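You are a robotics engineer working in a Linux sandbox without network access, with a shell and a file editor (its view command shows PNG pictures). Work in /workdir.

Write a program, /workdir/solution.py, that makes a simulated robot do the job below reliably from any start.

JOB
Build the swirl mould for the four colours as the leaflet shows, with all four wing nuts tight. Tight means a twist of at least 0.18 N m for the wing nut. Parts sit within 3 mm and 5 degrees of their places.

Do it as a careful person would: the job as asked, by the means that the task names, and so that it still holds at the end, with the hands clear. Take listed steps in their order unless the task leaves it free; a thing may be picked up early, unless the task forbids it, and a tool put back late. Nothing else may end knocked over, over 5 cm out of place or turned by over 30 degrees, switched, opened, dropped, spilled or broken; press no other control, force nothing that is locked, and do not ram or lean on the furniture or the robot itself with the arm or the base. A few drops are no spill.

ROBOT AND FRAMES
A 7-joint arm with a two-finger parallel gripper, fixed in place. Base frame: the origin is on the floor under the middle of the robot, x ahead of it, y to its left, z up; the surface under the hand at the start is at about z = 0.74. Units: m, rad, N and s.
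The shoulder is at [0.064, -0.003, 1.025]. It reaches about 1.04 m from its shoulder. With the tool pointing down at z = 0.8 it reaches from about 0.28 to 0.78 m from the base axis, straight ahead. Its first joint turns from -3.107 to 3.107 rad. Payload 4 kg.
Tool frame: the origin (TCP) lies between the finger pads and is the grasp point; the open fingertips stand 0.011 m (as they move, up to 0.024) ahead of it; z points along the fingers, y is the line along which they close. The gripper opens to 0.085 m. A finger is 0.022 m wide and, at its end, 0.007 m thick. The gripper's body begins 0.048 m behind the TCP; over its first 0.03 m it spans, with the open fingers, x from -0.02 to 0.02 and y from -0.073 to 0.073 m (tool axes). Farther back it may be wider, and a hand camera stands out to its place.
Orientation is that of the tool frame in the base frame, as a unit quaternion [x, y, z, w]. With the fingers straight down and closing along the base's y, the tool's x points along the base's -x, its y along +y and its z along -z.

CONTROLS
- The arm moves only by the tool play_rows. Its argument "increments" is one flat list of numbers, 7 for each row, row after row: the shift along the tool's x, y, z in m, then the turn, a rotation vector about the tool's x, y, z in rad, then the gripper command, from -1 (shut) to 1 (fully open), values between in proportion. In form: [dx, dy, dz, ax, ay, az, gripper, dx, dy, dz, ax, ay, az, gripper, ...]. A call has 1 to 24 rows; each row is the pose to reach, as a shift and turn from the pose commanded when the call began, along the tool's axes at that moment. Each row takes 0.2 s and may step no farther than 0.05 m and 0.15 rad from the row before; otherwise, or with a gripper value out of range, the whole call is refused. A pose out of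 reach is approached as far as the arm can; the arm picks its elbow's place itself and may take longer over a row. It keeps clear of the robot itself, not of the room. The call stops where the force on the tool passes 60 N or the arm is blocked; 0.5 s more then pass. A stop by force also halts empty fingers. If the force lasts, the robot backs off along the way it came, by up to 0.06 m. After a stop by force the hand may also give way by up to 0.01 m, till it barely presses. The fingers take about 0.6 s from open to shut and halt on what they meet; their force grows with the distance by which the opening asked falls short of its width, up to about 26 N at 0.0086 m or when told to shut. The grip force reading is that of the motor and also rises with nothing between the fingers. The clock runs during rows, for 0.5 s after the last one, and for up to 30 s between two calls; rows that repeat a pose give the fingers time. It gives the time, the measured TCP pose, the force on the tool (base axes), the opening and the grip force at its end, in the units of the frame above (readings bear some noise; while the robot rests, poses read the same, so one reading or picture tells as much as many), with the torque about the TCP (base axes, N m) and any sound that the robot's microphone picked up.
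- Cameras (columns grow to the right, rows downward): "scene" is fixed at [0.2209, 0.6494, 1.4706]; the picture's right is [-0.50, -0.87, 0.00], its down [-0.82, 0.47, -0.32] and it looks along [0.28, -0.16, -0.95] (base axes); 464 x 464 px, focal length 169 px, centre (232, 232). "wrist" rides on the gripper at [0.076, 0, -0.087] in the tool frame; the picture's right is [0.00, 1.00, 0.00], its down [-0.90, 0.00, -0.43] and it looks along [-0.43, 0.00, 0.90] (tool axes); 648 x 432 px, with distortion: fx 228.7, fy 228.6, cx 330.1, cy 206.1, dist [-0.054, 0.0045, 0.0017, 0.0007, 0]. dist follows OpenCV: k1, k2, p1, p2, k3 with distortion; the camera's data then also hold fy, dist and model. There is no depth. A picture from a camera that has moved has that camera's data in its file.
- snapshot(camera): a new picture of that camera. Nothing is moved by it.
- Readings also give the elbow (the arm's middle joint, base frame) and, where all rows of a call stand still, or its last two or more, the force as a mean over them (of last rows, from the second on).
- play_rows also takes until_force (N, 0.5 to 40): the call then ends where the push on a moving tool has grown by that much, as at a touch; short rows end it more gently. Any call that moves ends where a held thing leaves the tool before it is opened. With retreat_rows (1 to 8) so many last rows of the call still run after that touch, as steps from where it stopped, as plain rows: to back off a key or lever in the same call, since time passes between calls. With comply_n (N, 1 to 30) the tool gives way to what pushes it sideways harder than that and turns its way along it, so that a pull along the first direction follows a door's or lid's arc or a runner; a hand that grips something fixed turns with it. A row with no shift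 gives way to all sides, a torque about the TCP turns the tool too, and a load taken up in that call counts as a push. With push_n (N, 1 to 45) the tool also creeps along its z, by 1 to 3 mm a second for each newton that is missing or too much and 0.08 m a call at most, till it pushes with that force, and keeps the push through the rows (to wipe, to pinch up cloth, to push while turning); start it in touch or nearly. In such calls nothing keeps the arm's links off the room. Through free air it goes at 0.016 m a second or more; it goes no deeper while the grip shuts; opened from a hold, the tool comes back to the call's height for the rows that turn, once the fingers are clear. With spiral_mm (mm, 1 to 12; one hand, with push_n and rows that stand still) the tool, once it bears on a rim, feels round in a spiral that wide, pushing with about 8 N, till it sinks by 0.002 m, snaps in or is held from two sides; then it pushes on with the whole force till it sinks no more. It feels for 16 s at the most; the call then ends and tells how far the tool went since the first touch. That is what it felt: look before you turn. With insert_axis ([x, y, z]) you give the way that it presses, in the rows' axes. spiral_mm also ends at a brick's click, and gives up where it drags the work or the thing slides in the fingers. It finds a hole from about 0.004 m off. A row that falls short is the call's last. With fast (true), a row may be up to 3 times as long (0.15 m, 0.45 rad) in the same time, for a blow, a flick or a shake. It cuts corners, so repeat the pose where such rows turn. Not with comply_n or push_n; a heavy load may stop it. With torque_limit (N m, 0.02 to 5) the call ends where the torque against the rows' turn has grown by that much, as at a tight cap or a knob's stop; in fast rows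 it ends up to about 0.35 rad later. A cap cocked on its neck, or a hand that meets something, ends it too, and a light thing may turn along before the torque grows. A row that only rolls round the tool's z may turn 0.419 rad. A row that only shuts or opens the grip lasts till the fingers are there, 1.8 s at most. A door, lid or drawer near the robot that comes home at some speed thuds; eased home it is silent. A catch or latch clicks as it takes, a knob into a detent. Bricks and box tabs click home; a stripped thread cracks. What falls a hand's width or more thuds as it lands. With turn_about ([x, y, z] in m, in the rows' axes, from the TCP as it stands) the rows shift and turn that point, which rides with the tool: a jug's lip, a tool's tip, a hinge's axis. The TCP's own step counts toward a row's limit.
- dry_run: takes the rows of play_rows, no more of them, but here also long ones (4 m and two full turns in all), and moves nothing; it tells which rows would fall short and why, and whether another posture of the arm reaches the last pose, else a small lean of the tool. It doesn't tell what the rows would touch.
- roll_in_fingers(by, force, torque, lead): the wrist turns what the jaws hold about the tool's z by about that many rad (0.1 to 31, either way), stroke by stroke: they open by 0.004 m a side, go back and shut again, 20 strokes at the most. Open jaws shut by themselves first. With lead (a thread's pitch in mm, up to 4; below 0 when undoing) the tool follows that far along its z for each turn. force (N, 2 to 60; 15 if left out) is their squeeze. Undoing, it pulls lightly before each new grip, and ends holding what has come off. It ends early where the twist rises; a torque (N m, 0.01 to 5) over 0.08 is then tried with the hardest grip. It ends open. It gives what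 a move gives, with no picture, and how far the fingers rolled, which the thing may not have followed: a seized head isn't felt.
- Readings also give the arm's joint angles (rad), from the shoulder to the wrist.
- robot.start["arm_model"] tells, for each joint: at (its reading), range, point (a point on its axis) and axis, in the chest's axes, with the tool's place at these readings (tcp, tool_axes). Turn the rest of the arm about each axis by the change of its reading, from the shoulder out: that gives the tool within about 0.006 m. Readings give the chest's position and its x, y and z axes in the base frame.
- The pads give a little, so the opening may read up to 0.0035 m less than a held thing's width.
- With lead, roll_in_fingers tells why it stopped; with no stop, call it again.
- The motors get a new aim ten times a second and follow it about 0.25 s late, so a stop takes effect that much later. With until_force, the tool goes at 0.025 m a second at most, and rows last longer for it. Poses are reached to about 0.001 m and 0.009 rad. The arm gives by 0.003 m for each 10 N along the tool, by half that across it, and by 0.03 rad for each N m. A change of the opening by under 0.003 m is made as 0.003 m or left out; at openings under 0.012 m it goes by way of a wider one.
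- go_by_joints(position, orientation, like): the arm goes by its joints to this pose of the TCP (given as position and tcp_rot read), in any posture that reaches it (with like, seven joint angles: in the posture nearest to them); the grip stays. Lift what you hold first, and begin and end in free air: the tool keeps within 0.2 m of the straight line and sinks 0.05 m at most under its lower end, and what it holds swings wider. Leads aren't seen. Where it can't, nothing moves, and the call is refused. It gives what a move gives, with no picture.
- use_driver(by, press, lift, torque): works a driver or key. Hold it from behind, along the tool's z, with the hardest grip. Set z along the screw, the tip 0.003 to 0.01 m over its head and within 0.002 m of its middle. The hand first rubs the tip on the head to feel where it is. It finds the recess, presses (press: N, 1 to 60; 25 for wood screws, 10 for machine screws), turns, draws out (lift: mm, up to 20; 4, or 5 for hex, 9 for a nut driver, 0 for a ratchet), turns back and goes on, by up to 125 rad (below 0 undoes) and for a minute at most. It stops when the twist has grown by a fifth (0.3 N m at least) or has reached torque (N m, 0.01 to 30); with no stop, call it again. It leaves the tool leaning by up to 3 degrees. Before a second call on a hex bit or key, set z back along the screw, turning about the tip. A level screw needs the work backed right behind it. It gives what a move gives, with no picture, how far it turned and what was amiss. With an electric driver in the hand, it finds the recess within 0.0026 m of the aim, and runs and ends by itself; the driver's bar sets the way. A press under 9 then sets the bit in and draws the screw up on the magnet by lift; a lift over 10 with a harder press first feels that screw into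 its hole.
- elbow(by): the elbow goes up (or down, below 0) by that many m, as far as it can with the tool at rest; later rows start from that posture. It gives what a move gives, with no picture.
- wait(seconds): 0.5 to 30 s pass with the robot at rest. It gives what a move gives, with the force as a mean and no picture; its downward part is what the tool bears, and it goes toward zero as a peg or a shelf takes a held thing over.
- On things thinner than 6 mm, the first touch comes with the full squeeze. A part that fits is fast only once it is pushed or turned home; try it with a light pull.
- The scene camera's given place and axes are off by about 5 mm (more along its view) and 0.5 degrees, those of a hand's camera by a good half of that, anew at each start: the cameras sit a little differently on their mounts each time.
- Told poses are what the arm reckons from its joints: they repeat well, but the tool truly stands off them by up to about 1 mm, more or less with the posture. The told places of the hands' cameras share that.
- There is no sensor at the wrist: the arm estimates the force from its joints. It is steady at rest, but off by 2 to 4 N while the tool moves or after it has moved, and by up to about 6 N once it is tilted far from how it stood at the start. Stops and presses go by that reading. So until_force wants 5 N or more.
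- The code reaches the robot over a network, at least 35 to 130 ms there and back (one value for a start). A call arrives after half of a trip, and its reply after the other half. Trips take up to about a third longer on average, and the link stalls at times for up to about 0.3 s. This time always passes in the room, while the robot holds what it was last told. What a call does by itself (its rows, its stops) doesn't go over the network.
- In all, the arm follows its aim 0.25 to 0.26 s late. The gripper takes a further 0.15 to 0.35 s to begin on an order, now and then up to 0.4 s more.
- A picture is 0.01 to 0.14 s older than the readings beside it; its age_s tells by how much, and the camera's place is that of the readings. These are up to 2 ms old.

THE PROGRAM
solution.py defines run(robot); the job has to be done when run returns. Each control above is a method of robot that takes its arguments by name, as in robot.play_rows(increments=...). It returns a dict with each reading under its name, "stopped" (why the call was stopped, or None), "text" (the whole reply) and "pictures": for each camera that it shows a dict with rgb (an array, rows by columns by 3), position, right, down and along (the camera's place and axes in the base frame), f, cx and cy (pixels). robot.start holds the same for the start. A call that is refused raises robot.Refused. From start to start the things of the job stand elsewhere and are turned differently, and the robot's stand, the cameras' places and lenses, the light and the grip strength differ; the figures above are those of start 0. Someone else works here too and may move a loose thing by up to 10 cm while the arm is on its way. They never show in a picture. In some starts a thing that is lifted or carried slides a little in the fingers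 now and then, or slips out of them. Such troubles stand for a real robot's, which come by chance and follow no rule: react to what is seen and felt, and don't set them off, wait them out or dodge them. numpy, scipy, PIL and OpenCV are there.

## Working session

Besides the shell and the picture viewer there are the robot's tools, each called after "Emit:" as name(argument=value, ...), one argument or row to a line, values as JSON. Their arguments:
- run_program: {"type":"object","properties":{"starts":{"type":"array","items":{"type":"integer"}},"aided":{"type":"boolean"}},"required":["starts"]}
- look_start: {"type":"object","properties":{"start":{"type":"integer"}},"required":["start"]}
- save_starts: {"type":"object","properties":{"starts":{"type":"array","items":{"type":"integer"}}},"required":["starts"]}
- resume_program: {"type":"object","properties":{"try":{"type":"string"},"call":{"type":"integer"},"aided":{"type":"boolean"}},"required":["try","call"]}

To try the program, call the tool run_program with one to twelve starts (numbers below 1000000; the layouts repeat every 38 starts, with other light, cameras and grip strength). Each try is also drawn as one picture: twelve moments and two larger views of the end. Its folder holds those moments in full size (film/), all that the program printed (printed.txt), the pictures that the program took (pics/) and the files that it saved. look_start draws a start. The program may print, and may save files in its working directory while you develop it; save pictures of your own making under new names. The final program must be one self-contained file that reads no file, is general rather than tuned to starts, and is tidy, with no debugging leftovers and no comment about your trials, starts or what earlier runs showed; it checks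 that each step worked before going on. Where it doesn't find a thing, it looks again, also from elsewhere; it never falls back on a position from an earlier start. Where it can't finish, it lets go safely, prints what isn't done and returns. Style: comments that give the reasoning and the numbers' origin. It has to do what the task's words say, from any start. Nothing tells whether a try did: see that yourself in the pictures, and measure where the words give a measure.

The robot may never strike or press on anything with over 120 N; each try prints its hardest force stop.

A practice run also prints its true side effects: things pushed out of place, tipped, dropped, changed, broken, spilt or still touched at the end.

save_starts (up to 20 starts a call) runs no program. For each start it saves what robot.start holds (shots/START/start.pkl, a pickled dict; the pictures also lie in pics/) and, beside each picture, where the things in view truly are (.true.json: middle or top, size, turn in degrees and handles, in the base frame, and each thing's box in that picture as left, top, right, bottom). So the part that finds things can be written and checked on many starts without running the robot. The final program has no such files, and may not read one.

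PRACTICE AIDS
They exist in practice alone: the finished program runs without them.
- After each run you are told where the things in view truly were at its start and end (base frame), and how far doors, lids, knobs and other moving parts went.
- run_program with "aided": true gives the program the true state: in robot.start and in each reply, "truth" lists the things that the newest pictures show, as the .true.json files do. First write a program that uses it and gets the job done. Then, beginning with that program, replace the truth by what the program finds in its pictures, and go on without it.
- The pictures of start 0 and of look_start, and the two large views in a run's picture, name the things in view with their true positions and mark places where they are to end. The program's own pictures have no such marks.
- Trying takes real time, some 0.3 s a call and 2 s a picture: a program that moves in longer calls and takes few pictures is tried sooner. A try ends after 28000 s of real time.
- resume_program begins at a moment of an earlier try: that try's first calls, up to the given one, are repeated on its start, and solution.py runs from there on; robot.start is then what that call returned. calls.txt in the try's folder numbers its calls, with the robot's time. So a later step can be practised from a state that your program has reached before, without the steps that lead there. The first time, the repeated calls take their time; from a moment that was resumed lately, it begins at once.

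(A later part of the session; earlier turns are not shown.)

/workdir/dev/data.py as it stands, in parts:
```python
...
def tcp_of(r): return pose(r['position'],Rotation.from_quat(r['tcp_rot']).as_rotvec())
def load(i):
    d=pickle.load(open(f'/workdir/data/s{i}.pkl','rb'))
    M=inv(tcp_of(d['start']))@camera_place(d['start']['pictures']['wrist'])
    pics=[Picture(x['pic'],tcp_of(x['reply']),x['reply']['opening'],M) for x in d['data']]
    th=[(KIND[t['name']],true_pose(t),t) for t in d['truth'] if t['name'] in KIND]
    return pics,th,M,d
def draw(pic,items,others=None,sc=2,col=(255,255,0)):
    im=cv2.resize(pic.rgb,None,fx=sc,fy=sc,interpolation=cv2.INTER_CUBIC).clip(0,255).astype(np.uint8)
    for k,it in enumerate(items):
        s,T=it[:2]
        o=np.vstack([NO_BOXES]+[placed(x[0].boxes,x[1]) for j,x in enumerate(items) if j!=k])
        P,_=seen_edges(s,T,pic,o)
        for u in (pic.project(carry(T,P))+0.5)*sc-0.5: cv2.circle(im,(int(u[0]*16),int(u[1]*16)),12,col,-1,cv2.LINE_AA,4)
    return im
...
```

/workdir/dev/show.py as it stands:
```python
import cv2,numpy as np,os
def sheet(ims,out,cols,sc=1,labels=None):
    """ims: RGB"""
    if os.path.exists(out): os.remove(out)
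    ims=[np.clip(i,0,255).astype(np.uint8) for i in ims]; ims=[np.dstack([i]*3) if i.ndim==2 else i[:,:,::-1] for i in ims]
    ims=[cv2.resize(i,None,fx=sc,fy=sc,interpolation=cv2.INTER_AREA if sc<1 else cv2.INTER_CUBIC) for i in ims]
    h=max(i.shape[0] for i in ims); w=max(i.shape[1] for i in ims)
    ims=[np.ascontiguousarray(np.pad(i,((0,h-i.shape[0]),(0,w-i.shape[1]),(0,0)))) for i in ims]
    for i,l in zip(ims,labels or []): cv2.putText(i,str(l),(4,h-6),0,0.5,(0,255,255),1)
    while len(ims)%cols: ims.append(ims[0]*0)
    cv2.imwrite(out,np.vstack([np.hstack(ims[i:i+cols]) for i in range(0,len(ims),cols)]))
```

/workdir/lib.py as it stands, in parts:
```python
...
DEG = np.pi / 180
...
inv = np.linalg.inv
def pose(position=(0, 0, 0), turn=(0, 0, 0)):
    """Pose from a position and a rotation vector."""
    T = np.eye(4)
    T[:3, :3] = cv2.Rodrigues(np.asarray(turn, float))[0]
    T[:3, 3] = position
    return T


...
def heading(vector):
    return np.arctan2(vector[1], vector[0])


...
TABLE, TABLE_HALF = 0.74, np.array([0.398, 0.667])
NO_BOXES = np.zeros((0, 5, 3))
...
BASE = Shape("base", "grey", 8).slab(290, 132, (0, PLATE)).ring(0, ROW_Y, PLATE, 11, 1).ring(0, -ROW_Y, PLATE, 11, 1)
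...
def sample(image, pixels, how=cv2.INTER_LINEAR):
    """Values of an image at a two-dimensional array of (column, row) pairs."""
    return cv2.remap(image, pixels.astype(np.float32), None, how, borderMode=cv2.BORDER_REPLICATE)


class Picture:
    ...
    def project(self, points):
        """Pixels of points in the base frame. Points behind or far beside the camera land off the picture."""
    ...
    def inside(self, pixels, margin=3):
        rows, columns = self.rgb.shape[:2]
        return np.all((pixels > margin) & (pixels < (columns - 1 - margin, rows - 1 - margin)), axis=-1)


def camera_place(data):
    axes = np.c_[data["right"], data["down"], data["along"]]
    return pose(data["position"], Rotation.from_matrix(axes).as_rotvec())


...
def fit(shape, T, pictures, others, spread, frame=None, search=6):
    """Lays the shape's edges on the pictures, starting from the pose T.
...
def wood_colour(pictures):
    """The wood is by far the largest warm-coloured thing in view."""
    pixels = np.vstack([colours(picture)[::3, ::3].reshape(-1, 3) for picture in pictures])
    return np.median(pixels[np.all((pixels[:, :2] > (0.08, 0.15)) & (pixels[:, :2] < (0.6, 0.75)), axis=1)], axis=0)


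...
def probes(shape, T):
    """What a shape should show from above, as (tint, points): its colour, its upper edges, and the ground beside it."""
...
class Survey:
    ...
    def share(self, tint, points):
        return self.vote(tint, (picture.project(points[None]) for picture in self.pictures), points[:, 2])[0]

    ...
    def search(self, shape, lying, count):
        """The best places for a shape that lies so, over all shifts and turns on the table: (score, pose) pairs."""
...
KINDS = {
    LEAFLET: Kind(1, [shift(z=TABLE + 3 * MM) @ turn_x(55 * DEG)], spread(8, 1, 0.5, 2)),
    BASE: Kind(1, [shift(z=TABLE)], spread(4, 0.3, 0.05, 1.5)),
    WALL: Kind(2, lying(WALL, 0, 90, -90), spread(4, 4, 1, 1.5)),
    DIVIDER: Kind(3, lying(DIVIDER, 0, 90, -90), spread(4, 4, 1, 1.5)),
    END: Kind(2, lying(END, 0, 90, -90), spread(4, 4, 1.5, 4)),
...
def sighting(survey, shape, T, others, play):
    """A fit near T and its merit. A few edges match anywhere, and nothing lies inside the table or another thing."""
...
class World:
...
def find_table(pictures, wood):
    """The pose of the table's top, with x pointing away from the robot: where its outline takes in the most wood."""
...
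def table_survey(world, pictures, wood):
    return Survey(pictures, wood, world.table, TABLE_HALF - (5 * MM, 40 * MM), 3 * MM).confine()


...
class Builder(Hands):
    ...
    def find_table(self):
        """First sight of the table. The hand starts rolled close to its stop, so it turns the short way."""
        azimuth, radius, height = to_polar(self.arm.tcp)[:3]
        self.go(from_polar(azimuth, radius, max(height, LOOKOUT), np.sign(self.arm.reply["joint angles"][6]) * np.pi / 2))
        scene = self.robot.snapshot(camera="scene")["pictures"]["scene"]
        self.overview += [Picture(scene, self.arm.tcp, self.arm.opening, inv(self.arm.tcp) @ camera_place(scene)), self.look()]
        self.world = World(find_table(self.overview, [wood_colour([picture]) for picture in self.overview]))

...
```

View /workdir/runs/040_start147/film.png

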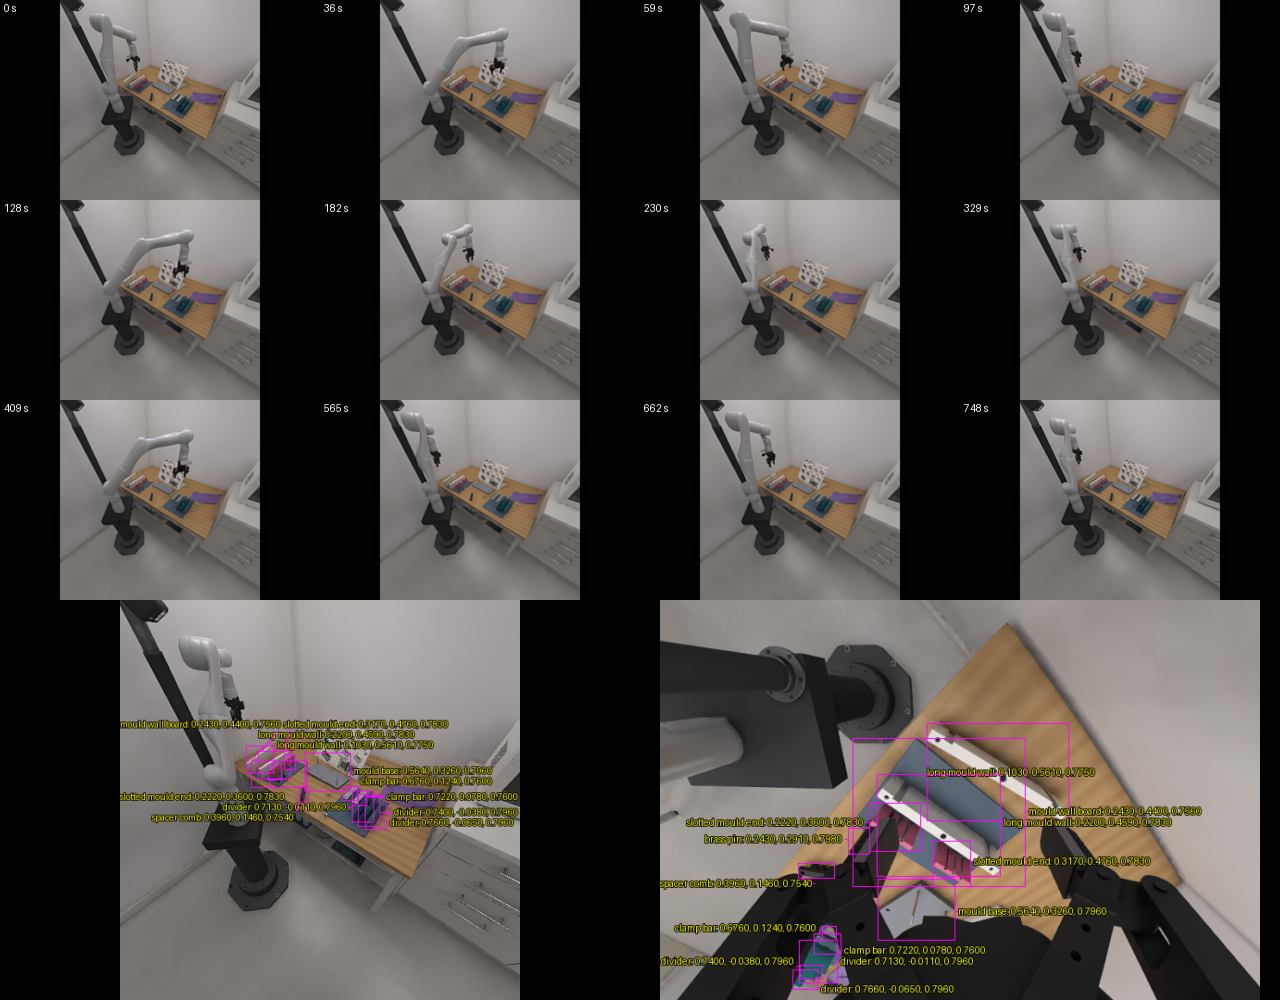

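View /workdir/runs/040_start145/film.png

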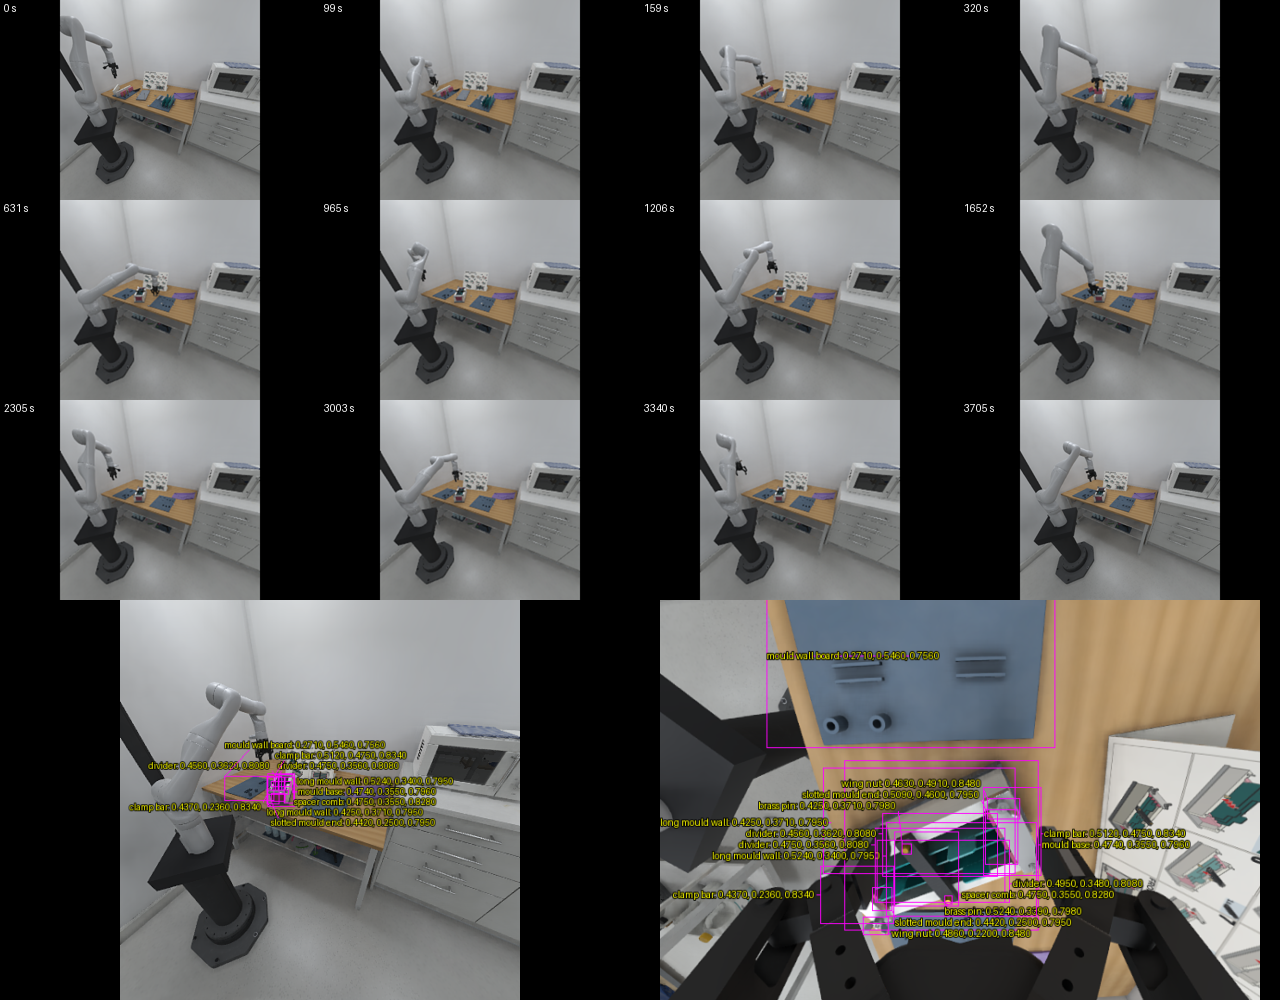

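```bash
cd /workdir/dev; cat > clean.py <<'EOF'
from data import *
import glob,json
class Clean:
    """pictures of a run of the clean program"""
    def __init__(s,name):
        s.dir=f'/workdir/runs/{name}/pics/'
        s.ns=sorted(int(f.split('/')[-1].split('_')[0]) for f in glob.glob(s.dir+'*_wrist.png'))
        d=s.data(0); P=camera_place(d)
        s.M=None
    def data(s,n,cam='wrist'):
        f=s.dir+f'{n:03d}_{cam}'; d=json.load(open(f+'.json')); d['rgb']=cv2.imread(f+'.png')[:,:,::-1]; return d
    def pic(s,n,opening=0.085,mount=None):
        d=s.data(n); p=Picture(d,camera_place(d)@inv(s.M),opening,s.M if mount is None else mount); p.k=n; return p
EOF
cat ../runs/040_start147/pics/000_wrist.json | head -c 900; echo; ls ../shots | tr '\n' ' ' | tail -c 200
cat > t_145.py <<'EOF'
from clean import *
r=Clean('040_start145')
prev=0
for n in r.ns:
    if 380<n<760: print(n,np.round(r.data(n)['position'],2).tolist(),end=' | ')
EOF
OMP_NUM_THREADS=1 python t_145.py | fold -w 220
```

```text
{"position": [0.1698, 0.3927, 1.0891], "right": [-0.0004, 1.0, 0.0009], "down": [0.9026, -0.0, 0.4305], "along": [0.4305, 0.0009, -0.9026], "f": 228.7, "cx": 330.1, "cy": 206.1, "fy": 228.6, "dist": [-0.054, 0.0045, 0.0017, 0.0007, 0], "model": "radial", "age_s": 0.097}
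0 1 10 107 11 112 113 114 115 116 117 118 119 12 120 121 122 123 124 125 126 127 128 129 13 130 14 15 16 17 18 19 2 20 21 22 23 24 25 26 27 28 29 3 30 31 32 33 34 35 36 37 4 5 6 7 8 9 383 [0.76, 0.3, 0.93] | 390 [0.51, 0.21, 0.99] | 392 [0.51, 0.21, 0.97] | 395 [0.51, 0.21, 0.96] | 397 [0.51, 0.21, 0.94] | 400 [0.51, 0.21, 1.0] | 403 [0.77, 0.12, 0.91] | 405 [0.81, 0.21, 0.91] | 407 [0.73, 0.27, 0.91]
 | 409 [0.79, 0.23, 0.94] | 417 [0.57, 0.46, 1.0] | 419 [0.57, 0.46, 0.98] | 421 [0.57, 0.46, 0.97] | 423 [0.57, 0.46, 0.95] | 426 [0.56, 0.46, 1.01] | 428 [0.72, 0.27, 0.9] | 430 [0.74, 0.36, 0.9] | 432 [0.65, 0.4, 0.9]
 | 434 [0.72, 0.39, 0.91] | 446 [0.36, 0.52, 0.96] | 448 [0.37, 0.52, 0.95] | 450 [0.37, 0.52, 0.95] | 452 [0.37, 0.52, 0.95] | 455 [0.37, 0.52, 0.93] | 457 [0.37, 0.52, 0.93] | 460 [0.31, 0.54, 0.93] | 464 [0.48, 0.56, 
1.01] | 530 [0.54, 0.5, 1.01] | 532 [0.53, 0.45, 1.01] | 534 [0.51, 0.55, 1.01] | 536 [0.41, 0.55, 1.01] | 539 [0.52, 0.19, 0.92] | 541 [0.6, 0.13, 0.92] | 543 [0.55, 0.04, 0.92] | 546 [0.52, -0.01, 0.89] | 555 [0.31, 0.
57, 0.87] | 561 [0.28, 0.56, 0.91] | 563 [0.22, 0.63, 0.91] | 565 [0.13, 0.59, 0.91] | 568 [0.21, 0.61, 0.93] | 578 [0.49, 0.1, 0.83] | 580 [0.5, 0.1, 0.81] | 582 [0.5, 0.1, 0.81] | 589 [0.5, 0.1, 0.9] | 592 [0.5, 0.1, 0
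.91] | 603 [0.48, -0.08, 1.07] | 606 [0.48, 0.08, 1.07] | 608 [0.42, 0.22, 1.07] | 610 [0.32, 0.34, 1.07] | 612 [0.19, 0.41, 1.06] | 614 [0.12, 0.42, 1.07] | 619 [-0.03, 0.56, 1.07] | 622 [0.06, 0.62, 1.07] | 624 [0.28, 
0.58, 1.07] | 626 [0.47, 0.47, 1.07] | 628 [0.61, 0.29, 1.07] | 630 [0.68, 0.08, 1.07] | 633 [0.78, -0.0, 1.14] | 638 [0.73, 0.25, 1.14] | 641 [0.59, 0.48, 1.14] | 643 [0.39, 0.63, 1.14] | 645 [0.14, 0.71, 1.14] | 647 [0
.04, 0.63, 1.14] | 649 [0.14, 0.52, 1.09] | 651 [0.32, 0.46, 1.09] | 654 [0.46, 0.34, 1.09] | 656 [0.56, 0.17, 1.09] | 659 [0.59, -0.01, 1.09] | 663 [0.54, -0.2, 1.09] | 666 [0.53, 0.16, 1.0] | 668 [0.55, 0.26, 1.0] | 67
0 [0.46, 0.29, 1.0] | 673 [0.4, 0.61, 1.02] | 675 [0.5, 0.62, 1.02] | 677 [0.52, 0.52, 1.02] | 679 [0.72, 0.02, 0.91] | 681 [0.77, 0.11, 0.91] | 683 [0.7, 0.17, 0.91] | 688 [0.49, 0.02, 1.07] | 691 [0.45, 0.17, 1.07] | 6
95 [0.36, 0.3, 1.07] | 699 [0.24, 0.39, 1.07] | 703 [0.09, 0.43, 1.07] | 705 [-0.03, 0.42, 1.07] | 709 [0.12, 0.62, 1.07] | 712 [0.28, 0.58, 1.07] | 714 [0.48, 0.47, 1.06] | 716 [0.61, 0.29, 1.06] | 719 [0.68, 0.07, 1.06
] | 721 [0.66, -0.15, 1.07] | 723 [0.77, -0.09, 1.14] | 725 [0.76, 0.17, 1.14] | 727 [0.65, 0.41, 1.14] | 730 [0.47, 0.59, 1.14] | 732 [0.23, 0.7, 1.14] | 734 [0.04, 0.63, 1.14] | 737 [-0.03, 0.52, 1.09] | 739 [0.05, 0.5
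2, 1.09] | 741 [0.23, 0.5, 1.08] | 743 [0.4, 0.4, 1.09] | 746 [0.52, 0.26, 1.09] | 750 [0.58, 0.08, 1.09] | 752 [0.59, 0.4, 0.97] | 755 [0.68, 0.37, 0.97] | 757 [0.67, 0.27, 0.97] | 
```

Emit:
save_starts(
  starts=[145,147],
)

```text
shots/145: start.pkl, pics/000_scene.true.json, pics/000_wrist.true.json
shots/147: start.pkl, pics/000_scene.true.json, pics/000_wrist.true.json
```

```bash
cd /workdir/dev; cat >> clean.py <<'EOF'
def opened(name):
    r=Clean(name); st=pickle.load(open(f"/workdir/shots/{name.split('start')[1]}/start.pkl",'rb'))
    r.M=inv(tcp_of(st))@camera_place(st['pictures']['wrist']); r.start=st; return r
EOF
cat > t_147.py <<'EOF'
from clean import *
r=opened('040_start147')
p3=r.pic(3); sc=r.data(2,'scene')
ov=[Picture(sc,p3.tool,0.085,inv(p3.tool)@camera_place(sc)),p3]
pics=[r.pic(n) for n in r.ns if 4<n<=40]
wood=wood_colour(pics); print('wood',wood)
w=World(find_table(ov+pics,[wood_colour([p]) for p in ov]+[wood]*len(pics))); print(w.table[:3,3],heading(w.table[:3,0])/DEG)
sv=table_survey(w,pics,wood)
T=pose((0.564,0.326,TABLE),(0,0,-48*DEG))
print('true',[(t,round(float(sv.share(t,p).mean()),2)) for t,p in probes(BASE,T)],fit(BASE,T,pics,NO_BOXES,KINDS[BASE].spread)[1:])
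for s,G in sv.search(BASE,KINDS[BASE].poses[0],6): print(round(s,2),G[:3,3],round(heading(G[:3,0])/DEG),sighting(sv,BASE,G,NO_BOXES,KINDS[BASE].spread).merit)
P=probes(BASE,T)[0][1]
for p,c in zip(pics,sv.colours):
    px=p.project(P); ok=p.inside(px)
    if ok.sum()>10: print(p.k,np.round(np.median(sample(c,px[ok][None])[0],axis=0),2))
sheet([draw(p,[(BASE,T)],sc=1) for p in pics],'/tmp/a.png',4,0.6)
EOF
cat > t_145.py <<'EOF'
from clean import *
r=opened('040_start145')
ks=[578,582,589,592,606,608,628,666,670,679,681,752]
sheet([r.data(k)['rgb'] for k in ks],'/tmp/b.png',3,0.9,ks)
EOF
OMP_NUM_THREADS=1 python t_145.py & OMP_NUM_THREADS=1 python t_147.py; wait
```

```text
wood [0.207 0.331 4.928]
[0.615 0.365 0.74 ] 45.5
true [('grey', 0.86), ('edge', 0.35), ('bare', 0.65)] (np.float64(0.3740010655301012), 1877)
0.64 [0.559 0.322 0.74 ] -50 0.9207009896875065
0.63 [0.558 0.328 0.74 ] 132 0.9893600584106363
0.59 [0.541 0.345 0.74 ] 130 0.7706186573564302
0.58 [0.576 0.304 0.74 ] -48 0.74028222031206
0.55 [0.524 0.362 0.74 ] 132 0.7181700681144318
0.55 [0.541 0.319 0.74 ] -62 0.6659669907670916
5 [-0.22 -0.37 -0.39]
8 [-0.22 -0.37  0.19]
10 [-0.22 -0.37  0.06]
12 [-0.23 -0.37  0.07]
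16 [-0.23 -0.37  0.07]
27 [-0.22 -0.37  0.07]
30 [-0.22 -0.37  0.03]
32 [-0.22 -0.37  0.  ]
35 [-0.22 -0.37  0.09]
```

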